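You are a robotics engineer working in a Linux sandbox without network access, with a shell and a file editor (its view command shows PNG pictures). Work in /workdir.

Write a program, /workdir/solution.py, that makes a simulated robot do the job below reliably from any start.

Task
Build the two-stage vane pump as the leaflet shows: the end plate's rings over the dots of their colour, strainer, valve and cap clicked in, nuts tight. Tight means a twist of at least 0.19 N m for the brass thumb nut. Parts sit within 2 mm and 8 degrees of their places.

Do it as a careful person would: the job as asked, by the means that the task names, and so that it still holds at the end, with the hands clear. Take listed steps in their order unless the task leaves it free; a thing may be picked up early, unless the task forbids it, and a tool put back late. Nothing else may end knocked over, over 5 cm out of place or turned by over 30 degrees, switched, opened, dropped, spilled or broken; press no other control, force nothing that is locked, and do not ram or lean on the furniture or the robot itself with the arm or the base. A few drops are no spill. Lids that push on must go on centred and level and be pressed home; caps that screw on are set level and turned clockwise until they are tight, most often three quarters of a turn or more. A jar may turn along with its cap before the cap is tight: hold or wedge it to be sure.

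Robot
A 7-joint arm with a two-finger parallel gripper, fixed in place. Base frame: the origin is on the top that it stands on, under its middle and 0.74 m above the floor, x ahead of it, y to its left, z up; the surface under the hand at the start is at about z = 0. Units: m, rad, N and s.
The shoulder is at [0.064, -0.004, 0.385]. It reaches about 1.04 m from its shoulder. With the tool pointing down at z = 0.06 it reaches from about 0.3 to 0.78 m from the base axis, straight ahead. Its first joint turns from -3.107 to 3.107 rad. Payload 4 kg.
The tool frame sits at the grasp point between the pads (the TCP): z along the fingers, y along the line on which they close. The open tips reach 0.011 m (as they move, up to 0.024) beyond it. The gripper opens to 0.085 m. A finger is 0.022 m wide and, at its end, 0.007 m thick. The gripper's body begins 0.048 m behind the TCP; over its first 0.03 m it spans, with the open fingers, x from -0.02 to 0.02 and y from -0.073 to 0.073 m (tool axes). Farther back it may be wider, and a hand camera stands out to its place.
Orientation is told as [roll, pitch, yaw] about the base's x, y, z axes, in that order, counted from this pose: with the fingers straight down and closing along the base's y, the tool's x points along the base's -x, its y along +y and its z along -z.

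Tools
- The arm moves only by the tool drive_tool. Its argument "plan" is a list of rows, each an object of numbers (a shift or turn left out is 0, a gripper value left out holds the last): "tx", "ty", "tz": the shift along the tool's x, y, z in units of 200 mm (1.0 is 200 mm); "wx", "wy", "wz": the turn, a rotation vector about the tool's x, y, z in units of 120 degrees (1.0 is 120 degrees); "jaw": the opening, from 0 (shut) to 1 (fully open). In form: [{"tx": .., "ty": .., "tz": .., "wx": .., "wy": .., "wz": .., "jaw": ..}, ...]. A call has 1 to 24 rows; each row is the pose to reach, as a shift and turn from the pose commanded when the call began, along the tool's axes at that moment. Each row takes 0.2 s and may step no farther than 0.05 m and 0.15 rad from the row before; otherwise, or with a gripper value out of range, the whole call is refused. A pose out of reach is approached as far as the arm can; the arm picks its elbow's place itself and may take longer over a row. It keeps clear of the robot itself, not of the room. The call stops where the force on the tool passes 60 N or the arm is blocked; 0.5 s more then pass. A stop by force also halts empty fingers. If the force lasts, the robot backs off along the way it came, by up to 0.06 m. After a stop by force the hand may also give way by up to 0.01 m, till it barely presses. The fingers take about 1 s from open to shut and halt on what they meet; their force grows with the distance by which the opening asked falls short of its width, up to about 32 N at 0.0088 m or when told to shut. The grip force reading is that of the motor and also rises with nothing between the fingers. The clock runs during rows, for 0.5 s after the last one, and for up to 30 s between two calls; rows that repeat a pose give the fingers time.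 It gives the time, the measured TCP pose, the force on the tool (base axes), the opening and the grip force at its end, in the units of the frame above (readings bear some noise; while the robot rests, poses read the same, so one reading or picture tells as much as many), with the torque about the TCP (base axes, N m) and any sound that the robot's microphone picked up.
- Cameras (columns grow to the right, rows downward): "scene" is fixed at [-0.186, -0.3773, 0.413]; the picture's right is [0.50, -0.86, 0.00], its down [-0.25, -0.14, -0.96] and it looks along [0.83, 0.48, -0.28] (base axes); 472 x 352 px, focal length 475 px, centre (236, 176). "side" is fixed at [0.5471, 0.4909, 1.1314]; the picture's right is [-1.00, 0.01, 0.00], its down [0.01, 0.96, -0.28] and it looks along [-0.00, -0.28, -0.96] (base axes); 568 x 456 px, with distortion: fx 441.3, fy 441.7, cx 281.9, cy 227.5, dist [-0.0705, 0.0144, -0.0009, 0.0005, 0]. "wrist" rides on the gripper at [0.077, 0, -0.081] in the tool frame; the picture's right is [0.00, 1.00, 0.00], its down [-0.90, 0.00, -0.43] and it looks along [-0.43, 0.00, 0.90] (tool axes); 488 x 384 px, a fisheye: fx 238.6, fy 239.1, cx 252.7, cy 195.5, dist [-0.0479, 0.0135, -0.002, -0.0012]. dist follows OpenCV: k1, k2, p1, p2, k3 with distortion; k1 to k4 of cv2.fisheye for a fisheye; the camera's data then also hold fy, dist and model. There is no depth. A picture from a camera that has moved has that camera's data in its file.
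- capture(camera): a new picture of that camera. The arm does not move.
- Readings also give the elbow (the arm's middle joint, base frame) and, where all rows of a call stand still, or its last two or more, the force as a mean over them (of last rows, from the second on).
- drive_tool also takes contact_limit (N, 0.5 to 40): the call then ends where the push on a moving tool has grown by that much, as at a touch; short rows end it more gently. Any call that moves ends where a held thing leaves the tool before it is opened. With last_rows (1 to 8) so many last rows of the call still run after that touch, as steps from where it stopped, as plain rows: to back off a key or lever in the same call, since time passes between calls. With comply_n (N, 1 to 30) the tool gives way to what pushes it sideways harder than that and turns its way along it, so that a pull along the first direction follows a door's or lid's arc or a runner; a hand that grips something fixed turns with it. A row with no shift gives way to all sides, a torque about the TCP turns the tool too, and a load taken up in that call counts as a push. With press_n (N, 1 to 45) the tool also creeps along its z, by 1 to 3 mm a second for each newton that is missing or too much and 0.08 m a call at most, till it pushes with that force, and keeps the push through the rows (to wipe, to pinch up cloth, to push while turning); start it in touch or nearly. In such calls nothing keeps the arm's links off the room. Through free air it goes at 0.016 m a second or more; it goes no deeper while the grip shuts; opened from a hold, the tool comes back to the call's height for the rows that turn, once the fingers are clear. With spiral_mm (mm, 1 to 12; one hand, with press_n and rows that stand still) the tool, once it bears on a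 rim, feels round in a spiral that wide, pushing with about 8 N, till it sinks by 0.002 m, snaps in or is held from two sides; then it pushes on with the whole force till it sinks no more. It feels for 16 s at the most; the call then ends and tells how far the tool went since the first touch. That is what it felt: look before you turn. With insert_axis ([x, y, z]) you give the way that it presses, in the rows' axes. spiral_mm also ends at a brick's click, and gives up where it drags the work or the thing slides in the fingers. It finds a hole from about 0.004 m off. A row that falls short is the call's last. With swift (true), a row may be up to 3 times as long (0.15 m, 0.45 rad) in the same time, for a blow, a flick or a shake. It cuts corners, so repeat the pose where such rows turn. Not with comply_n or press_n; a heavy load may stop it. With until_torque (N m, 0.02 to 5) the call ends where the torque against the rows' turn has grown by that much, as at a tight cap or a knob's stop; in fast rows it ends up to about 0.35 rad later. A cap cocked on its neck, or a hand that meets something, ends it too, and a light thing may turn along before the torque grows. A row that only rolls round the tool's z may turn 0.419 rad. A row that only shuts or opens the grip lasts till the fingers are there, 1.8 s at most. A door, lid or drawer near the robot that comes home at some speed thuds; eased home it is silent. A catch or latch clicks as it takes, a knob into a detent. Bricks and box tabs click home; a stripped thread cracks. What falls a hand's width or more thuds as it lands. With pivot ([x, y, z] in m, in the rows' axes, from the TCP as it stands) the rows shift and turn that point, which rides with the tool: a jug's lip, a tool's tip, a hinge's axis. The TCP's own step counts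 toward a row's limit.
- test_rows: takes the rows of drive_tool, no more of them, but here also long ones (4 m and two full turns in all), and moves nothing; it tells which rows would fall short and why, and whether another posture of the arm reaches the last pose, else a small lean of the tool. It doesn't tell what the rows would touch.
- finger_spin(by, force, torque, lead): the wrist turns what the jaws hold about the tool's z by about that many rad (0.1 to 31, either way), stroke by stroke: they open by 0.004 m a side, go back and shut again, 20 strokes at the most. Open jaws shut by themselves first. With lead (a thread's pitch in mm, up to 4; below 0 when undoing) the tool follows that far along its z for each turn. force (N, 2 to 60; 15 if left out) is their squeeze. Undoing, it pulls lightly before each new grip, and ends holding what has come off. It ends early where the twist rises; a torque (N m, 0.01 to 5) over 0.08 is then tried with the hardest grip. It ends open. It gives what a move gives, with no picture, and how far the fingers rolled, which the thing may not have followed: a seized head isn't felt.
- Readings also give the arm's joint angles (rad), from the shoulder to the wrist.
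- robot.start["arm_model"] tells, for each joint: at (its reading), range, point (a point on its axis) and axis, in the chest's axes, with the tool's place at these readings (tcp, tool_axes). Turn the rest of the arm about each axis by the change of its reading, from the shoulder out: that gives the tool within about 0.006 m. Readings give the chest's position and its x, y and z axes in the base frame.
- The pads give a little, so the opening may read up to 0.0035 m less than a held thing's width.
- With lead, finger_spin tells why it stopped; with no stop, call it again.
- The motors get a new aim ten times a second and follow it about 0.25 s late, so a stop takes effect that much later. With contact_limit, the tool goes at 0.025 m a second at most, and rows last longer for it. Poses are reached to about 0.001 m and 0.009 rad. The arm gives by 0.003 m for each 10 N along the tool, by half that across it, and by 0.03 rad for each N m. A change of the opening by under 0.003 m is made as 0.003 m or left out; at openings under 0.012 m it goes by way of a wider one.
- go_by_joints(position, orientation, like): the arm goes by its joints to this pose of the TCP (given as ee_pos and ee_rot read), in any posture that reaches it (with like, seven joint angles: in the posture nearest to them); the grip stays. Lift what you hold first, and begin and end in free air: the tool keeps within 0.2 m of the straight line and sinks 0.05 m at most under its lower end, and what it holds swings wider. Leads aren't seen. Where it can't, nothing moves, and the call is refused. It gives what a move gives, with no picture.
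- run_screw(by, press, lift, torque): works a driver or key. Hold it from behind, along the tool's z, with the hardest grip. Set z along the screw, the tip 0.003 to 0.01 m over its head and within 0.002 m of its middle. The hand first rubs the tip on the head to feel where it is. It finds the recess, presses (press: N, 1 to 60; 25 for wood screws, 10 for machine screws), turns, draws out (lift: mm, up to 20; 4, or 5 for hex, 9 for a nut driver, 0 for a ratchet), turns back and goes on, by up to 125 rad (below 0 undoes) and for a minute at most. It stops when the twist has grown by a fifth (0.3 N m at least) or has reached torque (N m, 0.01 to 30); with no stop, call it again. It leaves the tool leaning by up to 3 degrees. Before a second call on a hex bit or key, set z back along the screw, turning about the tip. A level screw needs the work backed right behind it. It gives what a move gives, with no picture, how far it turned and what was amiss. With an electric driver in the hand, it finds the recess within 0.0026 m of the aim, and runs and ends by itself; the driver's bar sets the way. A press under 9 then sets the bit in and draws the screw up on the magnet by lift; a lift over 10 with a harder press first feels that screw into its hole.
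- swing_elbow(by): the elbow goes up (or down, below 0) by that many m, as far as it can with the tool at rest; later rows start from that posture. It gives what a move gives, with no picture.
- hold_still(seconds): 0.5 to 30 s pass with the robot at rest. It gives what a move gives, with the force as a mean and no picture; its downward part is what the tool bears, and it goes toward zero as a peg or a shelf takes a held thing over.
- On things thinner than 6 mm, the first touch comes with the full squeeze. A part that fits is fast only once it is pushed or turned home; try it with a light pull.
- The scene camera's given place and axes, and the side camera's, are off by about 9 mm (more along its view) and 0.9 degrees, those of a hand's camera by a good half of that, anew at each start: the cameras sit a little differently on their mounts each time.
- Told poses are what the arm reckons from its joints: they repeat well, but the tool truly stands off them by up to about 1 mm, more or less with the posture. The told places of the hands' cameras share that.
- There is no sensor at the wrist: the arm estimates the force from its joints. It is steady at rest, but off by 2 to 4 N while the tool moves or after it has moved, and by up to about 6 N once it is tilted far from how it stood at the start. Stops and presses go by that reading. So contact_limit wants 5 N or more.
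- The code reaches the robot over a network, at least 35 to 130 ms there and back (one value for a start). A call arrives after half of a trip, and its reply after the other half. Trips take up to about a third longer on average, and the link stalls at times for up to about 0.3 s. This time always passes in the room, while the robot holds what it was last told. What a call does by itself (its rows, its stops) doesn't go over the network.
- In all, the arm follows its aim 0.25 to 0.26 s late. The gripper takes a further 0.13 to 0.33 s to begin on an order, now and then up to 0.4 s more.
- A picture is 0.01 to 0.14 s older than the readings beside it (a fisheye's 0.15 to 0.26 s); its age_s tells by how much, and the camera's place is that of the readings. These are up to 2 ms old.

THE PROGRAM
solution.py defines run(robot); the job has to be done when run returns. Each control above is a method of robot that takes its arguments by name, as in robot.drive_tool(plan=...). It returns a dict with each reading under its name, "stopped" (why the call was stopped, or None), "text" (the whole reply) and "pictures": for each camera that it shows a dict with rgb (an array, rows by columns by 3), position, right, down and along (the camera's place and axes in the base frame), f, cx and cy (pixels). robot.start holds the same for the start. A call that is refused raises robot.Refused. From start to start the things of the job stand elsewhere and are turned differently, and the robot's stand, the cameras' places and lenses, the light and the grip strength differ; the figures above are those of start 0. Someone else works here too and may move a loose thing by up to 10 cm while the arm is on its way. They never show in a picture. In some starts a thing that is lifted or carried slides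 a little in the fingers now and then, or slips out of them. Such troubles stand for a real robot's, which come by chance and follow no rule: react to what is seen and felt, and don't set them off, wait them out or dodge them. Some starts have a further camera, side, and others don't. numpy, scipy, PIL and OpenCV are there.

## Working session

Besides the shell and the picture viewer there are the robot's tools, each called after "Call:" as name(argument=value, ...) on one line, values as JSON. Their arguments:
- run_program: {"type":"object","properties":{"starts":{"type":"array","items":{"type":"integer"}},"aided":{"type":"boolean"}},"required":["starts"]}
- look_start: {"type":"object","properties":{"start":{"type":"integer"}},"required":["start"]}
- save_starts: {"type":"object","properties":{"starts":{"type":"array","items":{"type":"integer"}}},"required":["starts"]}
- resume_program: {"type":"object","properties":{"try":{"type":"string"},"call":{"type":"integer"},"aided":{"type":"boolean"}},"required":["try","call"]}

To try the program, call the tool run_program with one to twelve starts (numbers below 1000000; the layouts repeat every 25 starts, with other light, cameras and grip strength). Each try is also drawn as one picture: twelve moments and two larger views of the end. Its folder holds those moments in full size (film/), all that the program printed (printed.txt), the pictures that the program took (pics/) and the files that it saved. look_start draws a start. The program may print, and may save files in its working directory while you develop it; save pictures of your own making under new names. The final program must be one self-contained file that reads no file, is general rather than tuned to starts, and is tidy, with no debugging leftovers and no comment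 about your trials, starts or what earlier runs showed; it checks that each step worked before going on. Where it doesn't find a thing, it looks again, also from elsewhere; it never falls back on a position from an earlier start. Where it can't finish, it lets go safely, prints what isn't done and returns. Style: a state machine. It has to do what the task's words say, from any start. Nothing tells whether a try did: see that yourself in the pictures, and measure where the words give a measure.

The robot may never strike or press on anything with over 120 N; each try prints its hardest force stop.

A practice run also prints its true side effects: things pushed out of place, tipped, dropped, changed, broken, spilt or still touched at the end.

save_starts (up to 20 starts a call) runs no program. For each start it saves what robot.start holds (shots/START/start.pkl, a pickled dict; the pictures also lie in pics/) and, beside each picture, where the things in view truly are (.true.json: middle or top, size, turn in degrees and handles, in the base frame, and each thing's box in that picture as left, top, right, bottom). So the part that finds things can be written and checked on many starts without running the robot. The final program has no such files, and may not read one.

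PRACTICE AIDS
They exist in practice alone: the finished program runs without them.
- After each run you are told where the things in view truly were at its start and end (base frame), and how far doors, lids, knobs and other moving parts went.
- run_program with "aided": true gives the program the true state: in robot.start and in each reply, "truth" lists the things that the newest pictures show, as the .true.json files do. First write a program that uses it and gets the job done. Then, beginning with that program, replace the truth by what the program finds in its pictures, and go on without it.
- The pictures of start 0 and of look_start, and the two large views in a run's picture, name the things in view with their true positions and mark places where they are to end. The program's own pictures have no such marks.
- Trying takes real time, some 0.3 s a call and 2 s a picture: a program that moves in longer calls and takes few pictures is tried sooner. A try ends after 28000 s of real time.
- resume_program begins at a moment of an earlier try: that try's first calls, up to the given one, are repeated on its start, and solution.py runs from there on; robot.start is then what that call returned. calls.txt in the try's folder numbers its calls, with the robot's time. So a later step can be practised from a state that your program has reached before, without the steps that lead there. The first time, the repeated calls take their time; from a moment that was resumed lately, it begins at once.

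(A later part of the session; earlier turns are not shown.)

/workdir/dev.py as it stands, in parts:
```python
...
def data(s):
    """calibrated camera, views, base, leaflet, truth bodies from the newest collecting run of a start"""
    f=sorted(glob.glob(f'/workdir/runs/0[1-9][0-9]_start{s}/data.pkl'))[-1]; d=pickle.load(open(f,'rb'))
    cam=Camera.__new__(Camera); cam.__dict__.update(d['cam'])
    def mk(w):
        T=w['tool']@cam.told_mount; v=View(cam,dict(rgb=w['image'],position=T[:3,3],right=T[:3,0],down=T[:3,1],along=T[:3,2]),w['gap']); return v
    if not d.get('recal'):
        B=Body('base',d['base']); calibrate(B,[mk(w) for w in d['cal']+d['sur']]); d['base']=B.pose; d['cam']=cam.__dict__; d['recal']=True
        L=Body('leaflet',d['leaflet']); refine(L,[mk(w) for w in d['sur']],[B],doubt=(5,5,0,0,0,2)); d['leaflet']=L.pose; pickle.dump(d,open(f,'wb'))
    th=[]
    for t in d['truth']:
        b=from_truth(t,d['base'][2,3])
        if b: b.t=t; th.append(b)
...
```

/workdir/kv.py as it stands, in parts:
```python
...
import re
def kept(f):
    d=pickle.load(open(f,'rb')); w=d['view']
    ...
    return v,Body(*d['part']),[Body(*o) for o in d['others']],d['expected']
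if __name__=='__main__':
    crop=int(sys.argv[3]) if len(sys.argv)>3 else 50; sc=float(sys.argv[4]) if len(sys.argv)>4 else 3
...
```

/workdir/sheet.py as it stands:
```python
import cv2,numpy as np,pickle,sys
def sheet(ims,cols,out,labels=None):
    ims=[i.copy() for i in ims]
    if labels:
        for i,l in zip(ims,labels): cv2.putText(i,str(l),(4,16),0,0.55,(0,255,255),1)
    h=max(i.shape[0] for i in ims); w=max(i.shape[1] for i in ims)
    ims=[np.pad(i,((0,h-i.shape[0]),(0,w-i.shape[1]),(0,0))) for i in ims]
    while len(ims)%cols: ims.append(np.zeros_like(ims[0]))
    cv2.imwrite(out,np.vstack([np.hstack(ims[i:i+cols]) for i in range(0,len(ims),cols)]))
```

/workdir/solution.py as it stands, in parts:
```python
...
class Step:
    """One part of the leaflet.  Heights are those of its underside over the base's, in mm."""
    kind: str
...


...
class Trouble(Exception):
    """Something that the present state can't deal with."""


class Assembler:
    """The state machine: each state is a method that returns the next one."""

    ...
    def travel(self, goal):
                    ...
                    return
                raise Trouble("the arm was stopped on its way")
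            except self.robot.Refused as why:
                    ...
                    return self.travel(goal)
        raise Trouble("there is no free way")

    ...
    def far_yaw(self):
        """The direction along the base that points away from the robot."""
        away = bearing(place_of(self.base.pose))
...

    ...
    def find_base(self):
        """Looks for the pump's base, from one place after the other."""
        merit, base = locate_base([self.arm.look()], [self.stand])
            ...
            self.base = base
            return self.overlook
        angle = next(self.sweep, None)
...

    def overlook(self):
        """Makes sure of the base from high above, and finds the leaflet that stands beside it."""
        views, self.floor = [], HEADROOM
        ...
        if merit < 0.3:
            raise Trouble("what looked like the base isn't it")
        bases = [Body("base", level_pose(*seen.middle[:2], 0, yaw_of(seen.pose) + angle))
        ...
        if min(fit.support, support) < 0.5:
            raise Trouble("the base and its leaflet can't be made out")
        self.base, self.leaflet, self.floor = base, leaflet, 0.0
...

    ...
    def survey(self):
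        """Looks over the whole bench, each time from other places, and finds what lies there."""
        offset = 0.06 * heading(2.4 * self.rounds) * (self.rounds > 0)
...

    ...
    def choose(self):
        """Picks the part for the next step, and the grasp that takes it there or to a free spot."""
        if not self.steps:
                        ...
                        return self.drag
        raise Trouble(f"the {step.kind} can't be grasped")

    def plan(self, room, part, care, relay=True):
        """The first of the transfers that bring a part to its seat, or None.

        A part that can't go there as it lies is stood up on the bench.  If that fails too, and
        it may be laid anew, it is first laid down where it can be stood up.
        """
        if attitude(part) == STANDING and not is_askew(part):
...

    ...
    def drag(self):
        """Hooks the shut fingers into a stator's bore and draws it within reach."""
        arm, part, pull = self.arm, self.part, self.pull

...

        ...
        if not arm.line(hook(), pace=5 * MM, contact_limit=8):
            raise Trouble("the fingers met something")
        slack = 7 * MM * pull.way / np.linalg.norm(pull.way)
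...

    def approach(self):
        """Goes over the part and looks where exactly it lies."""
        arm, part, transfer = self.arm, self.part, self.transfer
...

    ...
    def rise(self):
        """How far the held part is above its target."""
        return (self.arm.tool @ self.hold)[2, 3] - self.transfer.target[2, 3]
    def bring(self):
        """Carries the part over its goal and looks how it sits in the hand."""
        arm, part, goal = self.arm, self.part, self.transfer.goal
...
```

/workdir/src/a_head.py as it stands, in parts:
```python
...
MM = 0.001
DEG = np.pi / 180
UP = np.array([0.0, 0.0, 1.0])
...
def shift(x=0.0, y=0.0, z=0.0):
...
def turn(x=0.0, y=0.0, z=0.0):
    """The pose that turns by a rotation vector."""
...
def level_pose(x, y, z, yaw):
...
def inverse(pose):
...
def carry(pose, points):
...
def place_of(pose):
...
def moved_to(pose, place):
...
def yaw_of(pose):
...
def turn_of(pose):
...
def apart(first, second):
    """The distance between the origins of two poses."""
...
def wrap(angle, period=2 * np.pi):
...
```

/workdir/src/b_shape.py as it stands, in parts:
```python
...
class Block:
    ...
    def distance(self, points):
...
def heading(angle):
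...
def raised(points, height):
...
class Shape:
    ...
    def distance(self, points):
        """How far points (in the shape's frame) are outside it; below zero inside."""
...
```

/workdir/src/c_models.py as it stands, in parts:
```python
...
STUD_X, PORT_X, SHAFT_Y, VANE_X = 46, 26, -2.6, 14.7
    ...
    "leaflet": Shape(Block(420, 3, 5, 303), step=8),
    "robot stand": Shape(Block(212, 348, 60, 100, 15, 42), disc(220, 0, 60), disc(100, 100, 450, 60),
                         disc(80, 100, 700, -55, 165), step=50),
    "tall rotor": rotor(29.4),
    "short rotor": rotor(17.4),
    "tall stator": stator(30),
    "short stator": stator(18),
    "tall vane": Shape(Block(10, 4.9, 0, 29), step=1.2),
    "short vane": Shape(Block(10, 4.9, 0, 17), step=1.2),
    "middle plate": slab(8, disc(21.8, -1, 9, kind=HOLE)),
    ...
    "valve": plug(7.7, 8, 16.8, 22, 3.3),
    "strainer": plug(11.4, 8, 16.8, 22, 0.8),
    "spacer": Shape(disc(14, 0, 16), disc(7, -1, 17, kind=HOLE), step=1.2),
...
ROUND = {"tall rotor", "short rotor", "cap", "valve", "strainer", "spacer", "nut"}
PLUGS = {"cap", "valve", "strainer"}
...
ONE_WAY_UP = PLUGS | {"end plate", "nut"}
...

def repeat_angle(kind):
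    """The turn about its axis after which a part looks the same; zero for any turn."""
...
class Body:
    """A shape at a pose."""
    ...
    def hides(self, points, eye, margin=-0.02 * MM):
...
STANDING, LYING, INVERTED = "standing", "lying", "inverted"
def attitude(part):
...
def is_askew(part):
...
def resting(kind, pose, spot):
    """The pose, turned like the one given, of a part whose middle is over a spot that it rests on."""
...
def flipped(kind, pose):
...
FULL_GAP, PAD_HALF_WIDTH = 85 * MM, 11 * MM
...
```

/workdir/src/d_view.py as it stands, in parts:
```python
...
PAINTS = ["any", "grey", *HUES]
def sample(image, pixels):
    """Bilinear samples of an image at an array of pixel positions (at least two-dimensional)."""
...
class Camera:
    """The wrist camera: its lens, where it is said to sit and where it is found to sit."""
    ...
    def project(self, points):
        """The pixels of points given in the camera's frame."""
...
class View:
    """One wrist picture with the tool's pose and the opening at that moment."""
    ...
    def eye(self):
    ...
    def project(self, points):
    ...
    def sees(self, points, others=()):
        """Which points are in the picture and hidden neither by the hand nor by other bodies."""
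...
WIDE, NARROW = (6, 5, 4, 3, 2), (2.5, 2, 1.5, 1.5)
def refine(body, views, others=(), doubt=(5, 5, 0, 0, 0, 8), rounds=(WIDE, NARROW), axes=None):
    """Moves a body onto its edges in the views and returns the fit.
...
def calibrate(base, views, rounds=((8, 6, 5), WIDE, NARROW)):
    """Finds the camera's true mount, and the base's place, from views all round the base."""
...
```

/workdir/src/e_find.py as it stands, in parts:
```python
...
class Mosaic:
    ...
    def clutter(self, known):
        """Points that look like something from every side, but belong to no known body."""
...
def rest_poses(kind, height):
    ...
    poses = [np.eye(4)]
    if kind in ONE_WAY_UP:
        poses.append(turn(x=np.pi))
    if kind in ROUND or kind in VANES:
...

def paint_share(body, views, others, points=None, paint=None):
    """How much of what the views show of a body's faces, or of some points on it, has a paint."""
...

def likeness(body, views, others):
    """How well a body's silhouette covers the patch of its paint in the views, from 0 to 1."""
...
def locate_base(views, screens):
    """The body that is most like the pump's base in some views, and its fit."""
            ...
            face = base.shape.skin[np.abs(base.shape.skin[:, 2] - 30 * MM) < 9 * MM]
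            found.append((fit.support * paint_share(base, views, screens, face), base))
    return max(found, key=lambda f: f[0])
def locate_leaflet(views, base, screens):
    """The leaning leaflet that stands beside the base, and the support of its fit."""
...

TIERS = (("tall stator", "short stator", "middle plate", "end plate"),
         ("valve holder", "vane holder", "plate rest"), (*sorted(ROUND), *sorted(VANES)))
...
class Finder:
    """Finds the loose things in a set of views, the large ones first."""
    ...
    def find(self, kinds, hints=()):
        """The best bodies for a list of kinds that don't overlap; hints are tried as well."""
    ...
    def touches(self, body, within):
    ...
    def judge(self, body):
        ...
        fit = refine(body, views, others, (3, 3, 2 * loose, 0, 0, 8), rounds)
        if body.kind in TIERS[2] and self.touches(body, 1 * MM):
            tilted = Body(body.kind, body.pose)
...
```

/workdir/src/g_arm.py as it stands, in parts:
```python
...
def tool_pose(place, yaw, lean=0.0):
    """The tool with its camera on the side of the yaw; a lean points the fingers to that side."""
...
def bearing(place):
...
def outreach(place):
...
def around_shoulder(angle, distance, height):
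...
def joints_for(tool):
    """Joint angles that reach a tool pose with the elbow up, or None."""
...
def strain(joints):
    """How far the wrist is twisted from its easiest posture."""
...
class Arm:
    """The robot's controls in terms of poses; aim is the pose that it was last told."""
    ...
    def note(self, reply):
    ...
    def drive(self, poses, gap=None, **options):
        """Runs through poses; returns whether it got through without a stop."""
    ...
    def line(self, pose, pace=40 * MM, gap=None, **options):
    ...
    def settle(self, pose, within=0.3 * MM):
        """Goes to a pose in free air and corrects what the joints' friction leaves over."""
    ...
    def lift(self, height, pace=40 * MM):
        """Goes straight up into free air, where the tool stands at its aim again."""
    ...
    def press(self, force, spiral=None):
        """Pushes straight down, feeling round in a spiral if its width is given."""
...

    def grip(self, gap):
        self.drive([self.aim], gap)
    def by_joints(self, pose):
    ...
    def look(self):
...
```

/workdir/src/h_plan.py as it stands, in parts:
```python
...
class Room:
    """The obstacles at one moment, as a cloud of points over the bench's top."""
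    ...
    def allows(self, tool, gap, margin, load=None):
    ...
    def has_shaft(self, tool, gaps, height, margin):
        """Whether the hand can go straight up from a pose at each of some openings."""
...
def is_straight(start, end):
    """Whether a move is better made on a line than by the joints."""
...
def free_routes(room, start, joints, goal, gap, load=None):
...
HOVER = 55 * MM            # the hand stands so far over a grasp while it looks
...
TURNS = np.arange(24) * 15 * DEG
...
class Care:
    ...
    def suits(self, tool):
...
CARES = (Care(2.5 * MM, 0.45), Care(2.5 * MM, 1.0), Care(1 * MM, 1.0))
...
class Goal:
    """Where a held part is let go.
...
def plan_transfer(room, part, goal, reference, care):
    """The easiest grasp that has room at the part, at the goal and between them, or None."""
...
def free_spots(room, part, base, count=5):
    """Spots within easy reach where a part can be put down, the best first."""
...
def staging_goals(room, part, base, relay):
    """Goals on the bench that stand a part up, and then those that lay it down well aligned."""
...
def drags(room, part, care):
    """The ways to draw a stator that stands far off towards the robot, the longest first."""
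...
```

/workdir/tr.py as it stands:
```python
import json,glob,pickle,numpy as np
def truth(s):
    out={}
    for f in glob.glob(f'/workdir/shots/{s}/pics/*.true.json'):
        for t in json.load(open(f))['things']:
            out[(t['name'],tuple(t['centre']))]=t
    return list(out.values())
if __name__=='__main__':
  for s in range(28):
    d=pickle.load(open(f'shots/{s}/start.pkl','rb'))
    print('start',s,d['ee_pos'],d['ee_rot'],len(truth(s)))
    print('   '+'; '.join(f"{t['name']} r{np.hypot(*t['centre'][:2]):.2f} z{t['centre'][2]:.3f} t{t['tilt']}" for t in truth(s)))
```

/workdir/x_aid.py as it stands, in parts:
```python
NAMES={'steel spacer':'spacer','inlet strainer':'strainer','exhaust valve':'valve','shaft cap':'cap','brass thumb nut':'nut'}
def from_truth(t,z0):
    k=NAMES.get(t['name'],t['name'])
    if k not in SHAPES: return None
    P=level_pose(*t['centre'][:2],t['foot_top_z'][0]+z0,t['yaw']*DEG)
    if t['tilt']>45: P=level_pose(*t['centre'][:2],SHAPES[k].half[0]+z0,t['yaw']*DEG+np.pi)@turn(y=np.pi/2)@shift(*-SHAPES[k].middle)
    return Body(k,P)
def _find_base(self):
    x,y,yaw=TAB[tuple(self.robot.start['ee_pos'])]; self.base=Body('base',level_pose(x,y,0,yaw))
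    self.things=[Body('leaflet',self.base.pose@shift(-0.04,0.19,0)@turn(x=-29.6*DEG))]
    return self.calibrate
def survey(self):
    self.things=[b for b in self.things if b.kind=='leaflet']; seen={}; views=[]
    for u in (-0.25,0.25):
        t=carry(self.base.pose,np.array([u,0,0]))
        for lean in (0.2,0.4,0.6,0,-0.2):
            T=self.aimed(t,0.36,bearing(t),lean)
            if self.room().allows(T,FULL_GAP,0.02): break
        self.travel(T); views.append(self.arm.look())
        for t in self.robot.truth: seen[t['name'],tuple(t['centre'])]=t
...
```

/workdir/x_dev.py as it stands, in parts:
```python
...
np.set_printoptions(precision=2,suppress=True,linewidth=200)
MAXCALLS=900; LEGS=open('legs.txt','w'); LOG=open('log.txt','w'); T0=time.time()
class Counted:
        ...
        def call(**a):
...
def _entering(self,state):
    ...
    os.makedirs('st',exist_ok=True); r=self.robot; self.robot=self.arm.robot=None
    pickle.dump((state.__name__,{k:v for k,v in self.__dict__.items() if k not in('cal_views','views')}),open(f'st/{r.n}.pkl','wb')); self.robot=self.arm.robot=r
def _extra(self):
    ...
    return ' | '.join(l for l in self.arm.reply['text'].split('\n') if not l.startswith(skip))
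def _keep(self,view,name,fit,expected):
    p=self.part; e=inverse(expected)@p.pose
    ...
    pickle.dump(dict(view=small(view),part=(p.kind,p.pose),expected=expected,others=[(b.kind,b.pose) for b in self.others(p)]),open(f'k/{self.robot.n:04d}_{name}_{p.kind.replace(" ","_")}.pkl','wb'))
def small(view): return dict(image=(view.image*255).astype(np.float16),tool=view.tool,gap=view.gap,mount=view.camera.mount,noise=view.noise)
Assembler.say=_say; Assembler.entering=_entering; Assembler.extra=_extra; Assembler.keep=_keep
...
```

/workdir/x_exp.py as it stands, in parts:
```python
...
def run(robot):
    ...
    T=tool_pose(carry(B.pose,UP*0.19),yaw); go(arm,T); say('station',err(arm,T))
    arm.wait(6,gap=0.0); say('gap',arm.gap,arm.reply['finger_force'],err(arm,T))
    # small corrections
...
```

```bash
cd /workdir && python3 - <<'E'
p='/workdir/src/e_find.py'; s=open(p).read()
a=s.index('def paint_share('); b=s.index('def likeness(')
s=s[:a]+'''def paint_share(body, points, paint, views, others=()):
    """How much of what the views show of some points on a body has a paint."""
    shares = [np.zeros(1)]
    for view in views:
        hidden = body.shape.hides(points, carry(inverse(body.pose), view.eye))
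        shown = carry(body.pose, points[~hidden])
        shown = shown[view.sees(shown, others)]
        if len(shown):
            shares.append(sample(view.paints, view.project(shown)[None])[0, :, PAINTS.index(paint)])
    return np.concatenate(shares).mean()


def red_side(body, points, views, others=()):
    """The side (1 or -1, along x) on which marks at mirrored points are red; 0 if it is unclear."""
    near, far = (paint_share(body, points * [side, 1, 1], "red", views, others) for side in (1, -1))
    return int(np.sign(near - far)) if abs(near - far) > 0.1 else 0


'''+s[b:]
s=s.replace('paint_share(base, views, screens, face)','paint_share(base, face, "teal", views, screens)')
s=s.replace('''    if kind in ONE_WAY_UP:
        poses.append(turn(x=np.pi))''','''    if kind in ONE_WAY_UP & ROUND:
        poses.append(turn(x=np.pi))''')
s=s.replace('''        if body.kind in TIERS[2] and self.touches(body, 1 * MM):''','''        if body.kind == "end plate":
            side = red_side(body, RING_POINTS, views, others)
            body.pose = body.pose @ turn(z=np.pi * (side < 0)) if side else flipped(body.kind, body.pose)
            fit = refine(body, views, others, (1, 1, loose, 0, 0, 2), (NARROW,))
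        if body.kind in TIERS[2] and self.touches(body, 1 * MM):''')
open(p,'w').write(s)
p='/workdir/src/c_models.py'; s=open(p).read()
s=s.replace('''def repeat_angle(kind):''','''RING_POINTS = np.array([(PORT_X + 8.3 * np.cos(a), 8.3 * np.sin(a), 10.1) for a in range(19)]) * MM
DOT_POINTS = np.array(list(itertools.product(range(30, 41, 2), (-26.8, 26.8), range(17, 28, 2)))) * MM


def repeat_angle(kind):''')
open(p,'w').write(s)
E
cat > src/k_job.py <<'E'


# ---------------------------------------------------------------------------------------------
# The job
# ---------------------------------------------------------------------------------------------

HEADROOM = 0.27         # nothing on the bench stands higher than this
MOST_TROUBLES = 6       # at one step
MOST_PLANS = 14         # for one step
CLICK_FORCE = 30        # N
NUT_TORQUE = 0.3        # N m
THREAD_PITCH = 1.0      # mm


@dataclass(eq=False)
class Step:
    """One part of the leaflet.  Heights are those of its underside over the base's, in mm."""
    kind: str
    x: float
    y: float
    seat: float
    entry: float        # where it meets the shaft, the studs or its hole
    deck: float         # the top of the stack under the fingers
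    fall: float = 0.0   # it is let go so far over its seat
    yaw: float = 0.0


def leaflet_steps(red=1):
    """The steps in the leaflet's order, for a base whose red dot is on the given side."""
    shaft, studs = 98, 133
    both = (-1, 1)
    return [
        Step("tall rotor", 0, SHAFT_Y, 38, shaft, 38),
        Step("tall stator", 0, 0, 38, studs, 38),
        *(Step("tall vane", side * VANE_X, SHAFT_Y, 38, 68, 68, fall=15) for side in both),
        Step("middle plate", 0, 0, 68, studs, 68),
        Step("short rotor", 0, SHAFT_Y, 76, shaft, 76),
        Step("short stator", 0, 0, 76, studs, 76),
        *(Step("short vane", side * VANE_X, SHAFT_Y, 76, 94, 94, fall=10) for side in both),
        Step("end plate", 0, 0, 94, studs, 94, yaw=np.pi * (red < 0)),
        Step("cap", 0, 0, 99, 104, 104),
        Step("valve", red * PORT_X, 0, 96, 104, 104),
        Step("strainer", -red * PORT_X, 0, 96, 104, 104),
        *(Step("spacer", side * STUD_X, 0, 104, studs, 104) for side in both),
        *(Step("nut", side * STUD_X, 0, 120, studs, 120) for side in both)]


class Trouble(Exception):
    """Something that the present state can't deal with."""


class Assembler:
    """The state machine: each state is a method that returns the next one."""

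    def __init__(self, robot):
        self.robot, self.arm = robot, Arm(robot)
        self.stand = Body("robot stand", np.eye(4))
        self.base = self.leaflet = None
        self.floor = HEADROOM   # all that isn't known lies below this height
        self.sweep = list(np.array([0, 45, -45, 90, -90, 20, -20, 135, -135]) * DEG)
        self.views = []         # pictures kept for the camera's calibration
        self.surveys = 0
        self.things = []        # what lies on the bench
        self.clutter = []       # points on things that have no model
        self.built = []         # what sits on the base
        self.steps = leaflet_steps()
        self.troubles = self.plans = 0
        self.part = self.transfer = self.pull = None
        self.hold = None        # the held part's pose in the tool frame

    def run(self, state=None):
        state = state or self.find_base
        while state:
            self.entering(state)  # dev
            try:
                state = state()
            except (Trouble, self.robot.Refused) as trouble:
                print(f"{state.__name__}: {trouble}")
                self.say('TROUBLE', trouble, self.extra())  # dev
                self.troubles += 1
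                state = self.recover if self.troubles <= MOST_TROUBLES + 3 else None
        if self.steps:
            print("Not done:", ", ".join(step.kind for step in self.steps))

    # ----- what is known -----

    def others(self, *without):
        bodies = [self.base, self.leaflet] + self.built + self.things
        return [body for body in bodies if body and body not in without]

    def room(self, *without):
        return Room([self.stand] + self.others(*without), self.floor, self.clutter)

    def seat_of(self, step, rise=0.0):
        return self.base.pose @ level_pose(step.x * MM, step.y * MM, (step.seat + rise) * MM, step.yaw)

    def goal_of(self, step):
        spun = step.kind == "nut"
        return Goal(self.seat_of(step, step.fall), self.floor + step.deck * MM,
                    (step.entry - step.seat - step.fall) * MM, repeat_angle(step.kind),
                    lean=(2 if spun else 32) * DEG, on_pump=True, spun=spun)

    def far_yaw(self):
        """The direction along the base that points away from the robot."""
        away = bearing(place_of(self.base.pose))
        return away + wrap(yaw_of(self.base.pose) - away, np.pi)

    def holds_part(self):
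        return self.hold is not None and abs(self.arm.gap - self.transfer.width + 1 * MM) < 3 * MM

    def tool_at(self, rise):
        """The tool's pose that has the held part so far above its target."""
        return shift(z=rise) @ self.transfer.target @ inverse(self.hold)

    def rise(self):
        """How far the held part is above its target."""
        return (self.arm.tool @ self.hold)[2, 3] - self.transfer.target[2, 3]

    # ----- moving and looking -----

    def travel(self, goal):
        arm = self.arm
        load = None if self.hold is None else Body(self.part.kind, self.hold)
        room = self.room(self.part) if load else self.room()
        for route in free_routes(room, arm.aim, arm.joints, goal, arm.gap, load):
            start = arm.aim
            self.say('route', len(route))  # dev
            try:
                if all(arm.line(pose) if is_straight(arm.aim, pose) else arm.by_joints(pose)
                       for pose in route):
                    return
                raise Trouble("the arm was stopped on its way")
            except self.robot.Refused:
                self.say('refused')  # dev
                if arm.aim is not start:
                    return self.travel(goal)
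        raise Trouble("there is no free way")

    def look_at(self, target, distance, yaw, leans=(15, 28, 0, 40, -15, 52, -30)):
        """Views of a point from the first pose that has room: one, or none."""
        room = self.room()
        for angle, lean in itertools.product((0, 30, -30, 70, -70), leans):
            tool = tool_pose((0, 0, 0), yaw + angle * DEG, lean * DEG)
            tool = shift(*(target - carry(tool @ self.arm.camera.mount, distance * UP))) @ tool
            if (tool[2, 3] > 0.13 and room.allows(tool, FULL_GAP, 20 * MM)
                    and strain(joints_for(tool)) < 2.6):
                self.travel(tool)
                return [self.arm.look()]
        return []

    def let_go(self):
        self.arm.grip(self.transfer.width + 8 * MM)
        self.hold = None
        self.arm.lift(self.transfer.goal.stroke + 30 * MM, pace=15 * MM)

    # ----- states that find things -----

    def find_base(self):
        """Looks for the pump's base, from one place after the other."""
        merit, self.base = locate_base([self.arm.look()], [self.stand])
        self.say('base', merit)  # dev
        if merit > 0.3:
            return self.overlook
        self.base = None
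        return self.move_on

    def move_on(self):
        if not self.sweep:
            print("The pump's base is nowhere to be seen.")
            return None
        angle = self.sweep.pop(0)
        self.travel(tool_pose(around_shoulder(angle, 0.42, 0.38), angle))
        return self.find_base

    def overlook(self):
        """Makes sure of the base from high above, and finds the leaflet that stands beside it."""
        middle, views = self.base.middle, []
        place = around_shoulder(bearing(middle) + 0.1 * np.sin(2 * self.troubles),
                                np.clip(outreach(middle), 0.3, 0.52), 0.35)
        for angle in (90, 0, -90):
            self.travel(tool_pose(place, self.far_yaw() + angle * DEG))
            views.append(self.arm.look())
        merit, seen = locate_base(views[1:2], [self.stand])
        if merit < 0.3:
            raise Trouble("what looked like the base isn't it")
        base = max((Body("base", seen.pose @ turn(z=angle)) for angle in (0, np.pi)),
                   key=lambda base: calibrate(base, views).support)
        fit = calibrate(base, views)
        support, leaflet = locate_leaflet(views, base, [base])
        self.say('overlook', merit, fit.support, support)  # dev
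        if min(fit.support, support) < 0.5:
            raise Trouble("the base and its leaflet can't be made out")
        self.base, self.leaflet, self.views, self.floor = base, leaflet, views, 0.0
        return self.read_dots

    def read_dots(self):
        """Looks at the base closely from all sides and reads on which side its red dot is."""
        middle = carry(self.base.pose, 50 * MM * UP)
        for angle, leans in ((-90, (0, -12)), (0, (25, 12)), (0, (0, -12)), (90, (-25, -12)), (90, (0, 12))):
            self.views += self.look_at(middle, 0.24, self.far_yaw() + (angle + 8 * self.troubles) * DEG, leans)
        fit = calibrate(self.base, self.views)
        red = red_side(self.base, DOT_POINTS, self.views[3:])
        self.say('dots', red, fit.support, len(self.views))  # dev
        if not red or fit.support < 0.5:
            raise Trouble("the dots on the base can't be read")
        self.steps = leaflet_steps(red)
        return self.survey

    def survey(self):
        """Looks over the whole bench, each time from other places, and finds what lies there."""
        columns = (0.36, 0.18, 0.0, -0.2, -0.4)
        spots = np.array([(x, -0.11) for x in columns] + [(x, 0.11) for x in columns[::-1]])
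        spots += 0.06 * heading(2.4 * self.surveys) * (self.surveys > 0)
        views = []
        for target in carry(self.base.pose, raised(spots, 0.0)):
            views += self.look_at(target, 0.29, bearing(target))
        if self.views:
            fit = calibrate(self.base, self.views + views)
            self.say('calibrated', fit.values / np.repeat([MM, DEG, MM, DEG], 3), fit.support)  # dev
            self.floor, views, self.views = self.base.pose[2, 3], self.views[3:] + views, []
        self.surveys += 1
        if refine(self.leaflet, views, [self.base], doubt=(5, 5, 0, 0, 0, 2)).support < 0.45:
            self.say('leaflet lost')  # dev
            self.leaflet = locate_leaflet(views, self.base, [self.base])[1]
        fixed = [self.stand, self.leaflet, self.base] + self.built
        finder = Finder(views, self.base, fixed)
        self.things = finder.find([step.kind for step in self.steps] + list(TIERS[1]), self.things)
        self.clutter = [finder.coarse.clutter(fixed + self.things)]
        self.surveyed(views)  # dev
        return self.choose

    # ----- states that move a part -----

    def choose(self):
        """Picks the part for the next step, and the grasp that takes it there or to a free spot."""
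        if not self.steps:
            return self.retreat
        step = self.steps[0]
        self.plans += 1
        if self.plans > MOST_PLANS:
            return self.retreat
        parts = [body for body in self.things if body.kind == step.kind]
        if not parts:
            raise Trouble(f"the {step.kind} isn't to be seen")
        parts.sort(key=lambda body: (body is not self.part, apart(body.pose, self.base.pose)))
        for care, self.part in itertools.product(CARES, parts):
            room = self.room(self.part)
            self.transfer = self.plan(room, self.part, care)
            if self.transfer:
                self.part.pose = self.transfer.source
                return self.approach
            if "stator" in step.kind and attitude(self.part) == STANDING:
                for self.pull in drags(room, self.part, care):
                    drawn = Body(step.kind, shift(*self.pull.way) @ self.part.pose)
                    if self.plan(room, drawn, care):
                        return self.drag
        raise Trouble(f"the {step.kind} can't be grasped")

    def plan(self, room, part, care, relay=True):
        """The first of the transfers that bring a part to its seat, or None.

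        A part that can't go there as it lies is stood up on the bench.  If that fails too, and
        it may be laid anew, it is first laid down where it can be stood up.
        """
        if attitude(part) == STANDING and not is_askew(part):
            transfer = plan_transfer(room, part, self.goal_of(self.steps[0]), self.far_yaw(), care)
            if transfer:
                return transfer
        for goal in staging_goals(room, part, self.base, relay):
            transfer = plan_transfer(room, part, goal, bearing(place_of(goal.pose)), care)
            if transfer and self.leads_on(room, Body(part.kind, transfer.target), care):
                return transfer
        return None

    def leads_on(self, room, part, care):
        if attitude(part) == STANDING:
            return plan_transfer(room, part, self.goal_of(self.steps[0]), self.far_yaw(), care)
        return self.plan(room, part, care, relay=False)

    def make_sure_of_part(self, doubt=(4, 4, 0, 0, 0, 8), rounds=(WIDE, NARROW)):
        """Looks where exactly the part lies; returns whether that is about where it was thought."""
        part, before = self.part, self.part.pose
        view, others = self.arm.look(), self.others(self.part)
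        fit = refine(part, [view], others, doubt, rounds)
        merit = fit.support * likeness(part, [view], others)
        self.keep(view, 'hover', fit, before, merit)  # dev
        if merit < 0.2:
            part.pose = before
            raise Trouble(f"the {part.kind} isn't where it was")
        return np.abs(carry(before, part.shape.skin) - part.skin).max() < 5 * MM

    def drag(self):
        """Hooks the shut fingers into a stator's bore and draws it within reach."""
        arm, part, pull = self.arm, self.part, self.pull

        def hook():
            return shift(*part.middle[:2], part.bottom) @ pull.hook

        self.travel(shift(z=HOVER) @ hook())
        self.make_sure_of_part()
        arm.grip(0.0)
        arm.settle(shift(z=20 * MM) @ hook(), within=1 * MM)
        if not arm.line(hook(), pace=5 * MM, contact_limit=8):
            raise Trouble("the fingers met something")
        slack = 7 * MM * pull.way / np.linalg.norm(pull.way)
        arm.line(shift(*pull.way + slack) @ arm.aim, pace=5 * MM, contact_limit=20)
        self.say('drawn', arm.reply['stopped'], arm.force)  # dev
        arm.line(shift(*-slack) @ arm.aim)
        part.pose = shift(*(place_of(arm.aim) - place_of(hook()))[:2]) @ part.pose
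        arm.lift(HOVER)
        arm.grip(FULL_GAP)
        self.make_sure_of_part((6, 6, 0, 0, 0, 15), ((12, 10, 8), WIDE, NARROW))
        return self.choose

    def approach(self):
        """Goes over the part and looks where exactly it lies."""
        transfer = self.transfer
        self.say('plan', self.part.kind, 'hold', place_of(transfer.hold) / MM, 'up', transfer.hold[:3, 2], transfer.goal.on_pump, round(transfer.opening, 3))  # dev
        self.travel(shift(z=HOVER) @ self.part.pose @ inverse(transfer.hold))
        self.arm.grip(transfer.opening)
        return self.grasp if self.make_sure_of_part() else self.choose

    def grasp(self):
        arm, part, planned = self.arm, self.part, self.transfer.hold
        tool = part.pose @ inverse(planned)
        arm.settle(shift(z=20 * MM) @ tool, within=0.6 * MM)
        if not arm.line(tool, pace=5 * MM, contact_limit=8):
            self.say('touch', (arm.tool[2, 3] - tool[2, 3]) / MM, arm.force)  # dev
            if arm.tool[2, 3] > tool[2, 3] + 2.5 * MM:
                raise Trouble("the fingers met something")
            arm.lift(1 * MM)
        arm.grip(0.0)
        self.hold = moved_to(planned, place_of(inverse(arm.tool) @ part.pose))
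        self.hold[1, 3] = planned[1, 3]
        self.say('gripped %.1f/%.1f' % (arm.gap / MM, self.transfer.width / MM), arm.reply['finger_force'], place_of(self.hold) / MM, arm.force)  # dev
        if not self.holds_part():
            arm.grip(self.transfer.opening)
            raise Trouble(f"the fingers haven't got the {part.kind}")
        if not (arm.line(shift(z=10 * MM) @ tool, pace=5 * MM)
                and arm.line(shift(z=HOVER) @ tool, pace=20 * MM)):
            raise Trouble(f"the {part.kind} didn't come up")
        return self.bring

    def bring(self):
        """Carries the part over its goal and looks how it sits in the hand."""
        arm, part, goal = self.arm, self.part, self.transfer.goal
        self.travel(self.tool_at(goal.stroke + 20 * MM))
        view = arm.look()
        if not self.holds_part():
            raise Trouble(f"the {part.kind} has slipped out")
        part.pose = view.tool @ self.hold
        expected = part.pose  # dev
        fit = refine(part, [view], doubt=(1, 0.5, 1.5, 0.3, 2, 2 if "rotor" in part.kind else 0.3),
                     axes=view.tool)
        self.keep(view, 'hand', fit, expected)  # dev
        self.hold = inverse(view.tool) @ part.pose
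        return self.insert if goal.on_pump else self.set_down

    def set_down(self):
        arm = self.arm
        arm.settle(self.tool_at(8 * MM), within=1 * MM)
        arm.line(self.tool_at(-2 * MM), pace=2 * MM, contact_limit=5)
        self.say('set down', self.rise() / MM, arm.force)  # dev
        self.part.pose = self.transfer.target
        self.let_go()
        return self.choose

    def insert(self):
        """Lowers the part into its place; where it catches on a rim, it feels its way in."""
        arm, kind = self.arm, self.part.kind
        arm.settle(self.tool_at(self.transfer.goal.stroke + 4 * MM))
        self.say('settled', self.offset(), arm.force)  # dev
        for _ in range(4):
            arm.line(shift(z=-self.rise() - 1.5 * MM) @ arm.aim, pace=5 * MM, contact_limit=8)
            self.say('down', self.offset(), arm.force, self.extra())  # dev
            if not self.holds_part():
                raise Trouble(f"the {kind} has slipped out")
            if kind in PLUGS:
                return self.click
            if kind == "nut" and self.rise() < 8 * MM:
                return self.screw
            if self.rise() < 2.5 * MM:
                self.let_go()
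                return self.check
            arm.press(10, spiral=3 * MM)
            self.say('spiral', self.offset(), arm.force, self.extra())  # dev
        raise Trouble(f"the {kind} doesn't go in")

    def click(self):
        """Presses a plug home till it is heard to snap in."""
        arm = self.arm
        for spiral in (None, 3 * MM):
            arm.press(CLICK_FORCE, spiral)
            self.say('press', self.offset(), arm.force, self.extra())  # dev
            heard = arm.hears("snap", "click")
            arm.line(shift(z=1 * MM) @ arm.tool)
            if heard:
                self.let_go()
                return self.check
        raise Trouble(f"the {self.part.kind} doesn't click in")

    def screw(self):
        """Runs a nut down its stud till the twist rises, and tries it once more."""
        arm, tight = self.arm, 0
        for _ in range(8):
            arm.note(self.robot.finger_spin(by=31, force=15, torque=NUT_TORQUE, lead=THREAD_PITCH))
            arm.aim = arm.tool
            self.say('spin', self.rise() / MM, arm.gap, self.extra())  # dev
            tight = tight + 1 if "twist" in arm.reply["text"] else 0
            if tight == 2:
                self.let_go()
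                return self.check
        raise Trouble("the nut doesn't get tight")

    def check(self):
        """Looks whether the part sits in its place."""
        step, part = self.steps[0], self.part
        part.pose = seat = shift(z=-step.fall * MM) @ self.transfer.target
        self.arm.grip(FULL_GAP)
        view = self.arm.look()
        fit = refine(part, [view], self.others(part), doubt=(0.5, 0.5, 2, 0, 0, 2))
        self.keep(view, 'seat', fit, seat)  # dev
        part.pose = seat
        self.things.remove(part)
        self.built.append(part)
        self.steps.pop(0)
        self.troubles = self.plans = 0
        return self.choose

    # ----- states that get out of trouble -----

    def recover(self):
        """Frees the hand and goes up, to look afresh or to give up."""
        arm = self.arm
        arm.drive([arm.aim] * 3)
        if self.holds_part() and self.troubles <= MOST_TROUBLES + 1:
            return self.put_away
        if self.hold is not None:
            arm.grip(self.transfer.width + 8 * MM)
            self.hold = None
        arm.lift(max(self.floor + 0.17 - arm.aim[2, 3], 0.01), pace=15 * MM)
        arm.grip(FULL_GAP)
        if self.troubles > MOST_TROUBLES:
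            return self.retreat
        if not self.leaflet:
            return self.move_on
        return self.read_dots if self.views else self.survey

    def put_away(self):
        """Puts the held part down on a free spot, to be grasped anew."""
        arm, part, room = self.arm, self.part, self.room(self.part)
        if apart(arm.tool, self.base.pose) < 0.2:
            arm.lift(max(self.floor + 0.15 - (arm.tool @ self.hold)[2, 3], 0.01), pace=10 * MM)
        for spot, angle in itertools.product(free_spots(room, part, self.base), sorted(wrap(TURNS), key=abs)):
            target = resting(part.kind, turn(z=angle) @ self.transfer.target, spot)
            tool = shift(z=10 * MM) @ target @ inverse(self.hold)
            if CARES[0].suits(tool) and room.has_shaft(tool, (self.transfer.width + 8 * MM,), HOVER, 2 * MM):
                self.transfer.target, self.transfer.goal = target, Goal(target, self.floor)
                return self.bring
        raise Trouble(f"there is no place for the {part.kind}")

    def retreat(self):
        """Takes the hand clear of the pump."""
        if self.leaflet:
            angle = bearing(self.base.middle)
            self.travel(tool_pose(around_shoulder(angle, 0.36, 0.33), angle))
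        return None


def run(robot):
    Assembler(robot).run()
E
python3 - <<'E'
p='/workdir/src/g_arm.py'; s=open(p).read()
s=s.replace('''    def grip(self, gap):''','''    def hears(self, *sounds):
        """Whether one of some sounds was heard during the last call."""
        heard = [line for line in self.reply["text"].splitlines() if "heard" in line]
        return any(sound in line for line in heard for sound in sounds)

    def grip(self, gap):''')
open(p,'w').write(s)
p='/workdir/x_dev.py'; s=open(p).read()
a=s.index('def _keep'); b=s.index('def small')
s=s[:a]+'''NAMES={'steel spacer':'spacer','inlet strainer':'strainer','exhaust valve':'valve','shaft cap':'cap','brass thumb nut':'nut'}
def true_of(self,p):
    T=[t for t in self.robot.truth or [] if NAMES.get(t['name'],t['name'])==p.kind]
    if not T: return ''
    t=min(T,key=lambda t:np.linalg.norm(p.middle-t['centre'])); return 'true%s tilt %s'%(((t['centre']-p.middle)/MM).round(1),t['tilt'])
def _keep(self,view,name,fit,expected,merit=None):
    p=self.part; F=view.tool if name=='hand' else self.base.pose; e=Body(p.kind,expected)
    self.say(name,p.kind,'sup %.2f n %d'%(fit.support,fit.count),'' if merit is None else 'merit %.2f'%merit,((p.middle-e.middle)@F[:3,:3]/MM).round(1),(turn_of(p.pose@inverse(expected))@F[:3,:3]/DEG).round(1),true_of(self,p))
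    os.makedirs('k',exist_ok=True)
    pickle.dump(dict(view=small(view),part=(p.kind,p.pose),expected=expected,base=self.base.pose,truth=self.robot.truth,others=[(b.kind,b.pose) for b in self.others(p)]),open(f'k/{self.robot.n:04d}_{name}_{p.kind.replace(" ","_")}.pkl','wb'))
def _offset(self):
    e=(self.arm.tool@self.hold); t=self.transfer.target; return ((place_of(e)-place_of(t))@self.base.pose[:3,:3]/MM).round(1)
def _surveyed(self,views):
    want=[s.kind for s in self.steps]+list(TIERS[1])
    for b in self.things: want.remove(b.kind)
    self.say('surveyed',len(views),'missing',want,[f'{b.kind} {b.merit:.2f} {attitude(b)}' for b in self.things if b.merit<0.4 and b.kind!='plate rest' or attitude(b)!=STANDING and b.kind not in('valve','strainer')])
    pickle.dump(dict(views=[small(v) for v in views],base=self.base.pose,leaflet=self.leaflet.pose,built=[(b.kind,b.pose) for b in self.built],things=[(b.kind,b.pose) for b in self.things],clutter=self.clutter[0],truth=list(self.robot.all.values())),open(f'sur{self.surveys}.pkl','wb')); self.robot.all={}
Assembler.offset=_offset; Assembler.surveyed=_surveyed
'''+s[b:]
s=s.replace("def small(view): return dict(image=(view.image*255).astype(np.float16),tool=view.tool,gap=view.gap,mount=view.camera.mount,noise=view.noise)","def small(view): return dict(image=view.raw,tool=view.tool,gap=view.gap,cam=dict(view.camera.__dict__))")
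s=s.replace("if k not in('cal_views','views')})","if k not in('cal_views','views')}|{'views':[]})").replace("MAXCALLS=900","MAXCALLS=1500")
open(p,'w').write(s)
p='/workdir/kv.py'; s=open(p).read()
a=s.index('def kept'); b=s.index("if __name__")
s=s[:a]+s[b:]; open(p,'w').write(s)
open('/workdir/dev.py','a').write('''
def unsmall(w,cam=None):
    if cam is None: cam=Camera.__new__(Camera); cam.__dict__.update(w['cam'])
    T=w['tool']@cam.told_mount; return View(cam,dict(rgb=w['image'],position=T[:3,3],right=T[:3,0],down=T[:3,1],along=T[:3,2]),w['gap'])
def kept(f):
    d=pickle.load(open(f,'rb')); return unsmall(d['view']),Body(*d['part']),[Body(*o) for o in d['others']],d['expected']
''')
E
cat > t15.py <<'E'
from dev import *
def test(s,verbose):
    d=pickle.load(open(f'v/scene{s}.pkl' if s.isdigit() else s,'rb'))
    a=Assembler.__new__(Assembler); a.stand=Body('robot stand',np.eye(4)); a.base=Body('base',d['base']); a.built=[]; a.steps=leaflet_steps(); a.part=None; a.plans=0
    a.leaflet=Body('leaflet',d['leaflet']); a.things=[Body(*t) for t in d['things']]; a.clutter=[d['clutter']]; a.floor=d['base'][2,3]
    a.say=print; out=[]; n=0; T0=time.process_time()
    while a.steps:
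        t0=time.process_time(); st=a.steps[0]; n+=1; a.plans=0
        try:
            if n>4: raise Trouble('LOOP '+st.kind)
            nxt=a.choose()
        except Trouble as e: out.append(f'!!{e} {time.process_time()-t0:.0f}s'); a.steps.pop(0); n=0; continue
        p=a.part; dt=time.process_time()-t0; dt=f' ({dt:.0f}s)' if dt>3 else ''
        if nxt==a.drag: out.append(f'{p.kind} r{outreach(p.middle):.2f} drag {np.linalg.norm(a.pull.way):.2f} lean {np.arcsin(a.pull.hook[2,0])/DEG:.0f}{dt}'); p.pose=shift(*a.pull.way)@p.pose; continue
        tr=a.transfer; T=p.pose@inverse(tr.hold); U=tr.target@inverse(tr.hold); l1,l2=np.arcsin(T[2,0])/DEG,np.arcsin(U[2,0])/DEG
        if verbose: print(p.kind,tr.goal.on_pump,'r %.2f'%outreach(p.middle),'hold',place_of(tr.hold)/MM,'lean %.0f %.0f'%(l1,l2),'yaw %.0f'%(wrap(yaw_of(U)-a.far_yaw())/DEG),joints_for(T),dt)
        if not tr.goal.on_pump or abs(l1)>1 or dt: out.append(f"{p.kind} {'' if tr.goal.on_pump else attitude(Body(p.kind,tr.target))[0].upper()}{l1:.0f}/{l2:.0f}{dt}")
        p.pose=tr.target
        if tr.goal.on_pump: p.pose=shift(z=-st.fall*MM)@p.pose; a.things.remove(p); a.built.append(p); a.steps.pop(0); n=0
    print(s,'%.0fs'%(time.process_time()-T0),'; '.join(out),flush=True)
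for s in sys.argv[1:]: test(s,len(sys.argv)==2)
E
python3 mk.py x_tab.py x_dev.py; export OMP_NUM_THREADS=1 OPENBLAS_NUM_THREADS=1; (timeout 570 python3 t15.py 0 1 2 3 4 5 6 > v/o0.txt 2>&1 &  timeout 570 python3 t15.py 8 9 10 11 13 16 20 > v/o3.txt 2>&1; wait);  cat v/o0.txt v/o3.txt | cut -c1-330
```

```text
ATTR? astype
0 30s tall stator S30/30; short rotor 10/10; short stator r0.90 drag 0.24 lean 38; short vane -0/0 (4s); short vane S45/45 (13s); valve S45/-45; strainer L-0/-0; strainer S38/-52; nut S-10/-10
1 21s tall stator 20/20; tall vane S10/10; !!the short stator can't be grasped 5s; cap S-0/-0 (4s); valve S-45/45; strainer L-0/-0; strainer S38/-52; nut S-10/-10; nut S-0/0
2 15s short stator 10/10; cap L-0/-0; cap S38/-52; valve S38/-52 (5s); strainer L-0/-0; strainer S38/-52; nut S-10/-10
3 18s tall rotor 20/20 (6s); short stator r0.87 drag 0.24 lean 30; valve S-38/52; strainer L-0/-0; strainer S60/-30; spacer -10/-10 (4s); nut S-10/-10
4 12s short stator r0.83 drag 0.24 lean 20; short vane 20/20; cap S-0/-4; valve L-0/-0; valve S38/-52; strainer L-0/-0; strainer S38/-52
5 11s cap S-0/-11; valve S-38/52; strainer L-0/-0; strainer S38/-52; spacer -20/-20; nut S-20/-20
6 9s short stator 20/20; valve L-0/-0; valve S45/-45; strainer L-0/-0; strainer S45/-45
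8 54s short rotor S38/38; short stator 30/30; !!the short vane can't be grasped 23s; !!the short vane can't be grasped 23s; valve S-38/52; strainer L-0/-0; strainer S60/-30; spacer -10/-10
9 28s tall vane 10/10; short rotor 20/20; short stator r0.89 drag 0.24 lean 38; short vane 10/10; valve S-45/45; strainer S-30/60 (16s); spacer -10/-10; nut S-10/-10
10 9s tall vane 10/10; short rotor S38/38; short stator 20/20; short vane S30/30; valve L-0/-0; valve S60/-30; strainer S-45/45; spacer -10/-10; nut S-0/-0
11 9s tall stator 10/10; tall vane 10/10; short rotor S30/30; short stator 30/30; cap -20/-20; valve S-38/52; strainer L-0/-0; strainer S60/-30
13 25s short stator 10/10; cap S-38/52; valve L-30/-30 (8s); valve S-38/52; strainer L-0/-0 (5s); strainer S38/-52 (4s); spacer -10/-10; nut S-10/-10
16 33s short rotor -10/-10; short stator r0.86 drag 0.24 lean 30; cap S-0/-15; valve S60/-30; strainer L-0/-0; strainer S38/-52; spacer -10/-10 (6s); !!the spacer can't be grasped 19s
20 12s tall stator r0.82 drag 0.15 lean 20; short rotor 20/20; cap L10/10; cap S45/-45; valve L-0/-0; valve S38/-52; strainer L-0/-0; strainer S38/-52; spacer -10/-10
```

```bash
cd /workdir && python3 mk.py x_tab.py x_dev.py && cat > t34.py <<'E'
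from dev import *
def setup(s,upto):
    d=pickle.load(open(f'v/scene{s}.pkl' if str(s).isdigit() else s,'rb'))
    a=Assembler.__new__(Assembler); a.stand=Body('robot stand',np.eye(4)); a.base=Body('base',d['base']); a.built=[]; a.steps=leaflet_steps(); a.part=None; a.plans=0
    a.leaflet=Body('leaflet',d['leaflet']); a.things=[Body(*t) for t in d['things']]; a.clutter=[d['clutter']]; a.floor=d['base'][2,3]; a.say=print
    for i in range(upto):
        st=a.steps.pop(0); a.built.append(Body(st.kind,a.seat_of(st)))
        a.things.remove(min((b for b in a.things if b.kind==st.kind),key=lambda b:apart(b.pose,a.base.pose)))
    return a
def plot(a):
    im=np.zeros((400,680,3),'u1'); F=inverse(a.base.pose)
    def dots(P,c):
        for x,y,z in carry(F,P): cv2.circle(im,(int(340+x*540),int(220-y*540)),0,c(z),-1)
    dots(a.clutter[0],lambda z:(0,0,int(80+1500*z)))
    for b in [a.stand]+a.others(): dots(b.skin,lambda z:(0,255,255) if b.kind==a.steps[0].kind else (170,170,170))
    return im
if __name__=='__main__':
  ims=[]
  for s,k in ((1,6),(8,7),(16,14)):
    a=setup(s,k); ims.append(plot(a))
    for p in [b for b in a.things if b.kind==a.steps[0].kind]:
        near=sorted((round(1e3*b.distance(p.skin).min()),b.kind) for b in a.others(p))[:3]
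        print(s,p.kind,'r %.2f'%outreach(p.middle),carry(inverse(a.base.pose),p.middle)/MM,attitude(p),is_askew(p),'bottom %.1f'%(p.bottom/MM),'yaw-bearing %.0f'%(wrap(yaw_of(p.pose)-bearing(p.middle),np.pi)/DEG),near,'clutter %.0f'%(1e3*p.distance(a.clutter[0]).min()))
  sheet(ims,2,'v/a.png')
E
timeout 200 python3 t34.py
```

```text
ATTR? astype
1 short stator r 0.87 [-362.32  151.12    9.  ] standing False bottom -0.7 yaw-bearing 84 [(83, 'leaflet'), (98, 'vane holder'), (118, 'short vane')] clutter 144
8 short vane r 0.50 [ 33.12 -31.68  16.29] standing False bottom 7.5 yaw-bearing 11 [(-1, 'short vane'), (1, 'base'), (13, 'tall stator')] clutter 299
8 short vane r 0.50 [ 32.73 -31.94  13.66] standing True bottom 4.5 yaw-bearing 10 [(-2, 'base'), (-2, 'short vane'), (16, 'tall stator')] clutter 297
16 spacer r 0.25 [319.11   9.79   8.  ] standing False bottom -1.3 yaw-bearing 59 [(79, 'plate rest'), (92, 'valve holder'), (113, 'nut')] clutter 99
```

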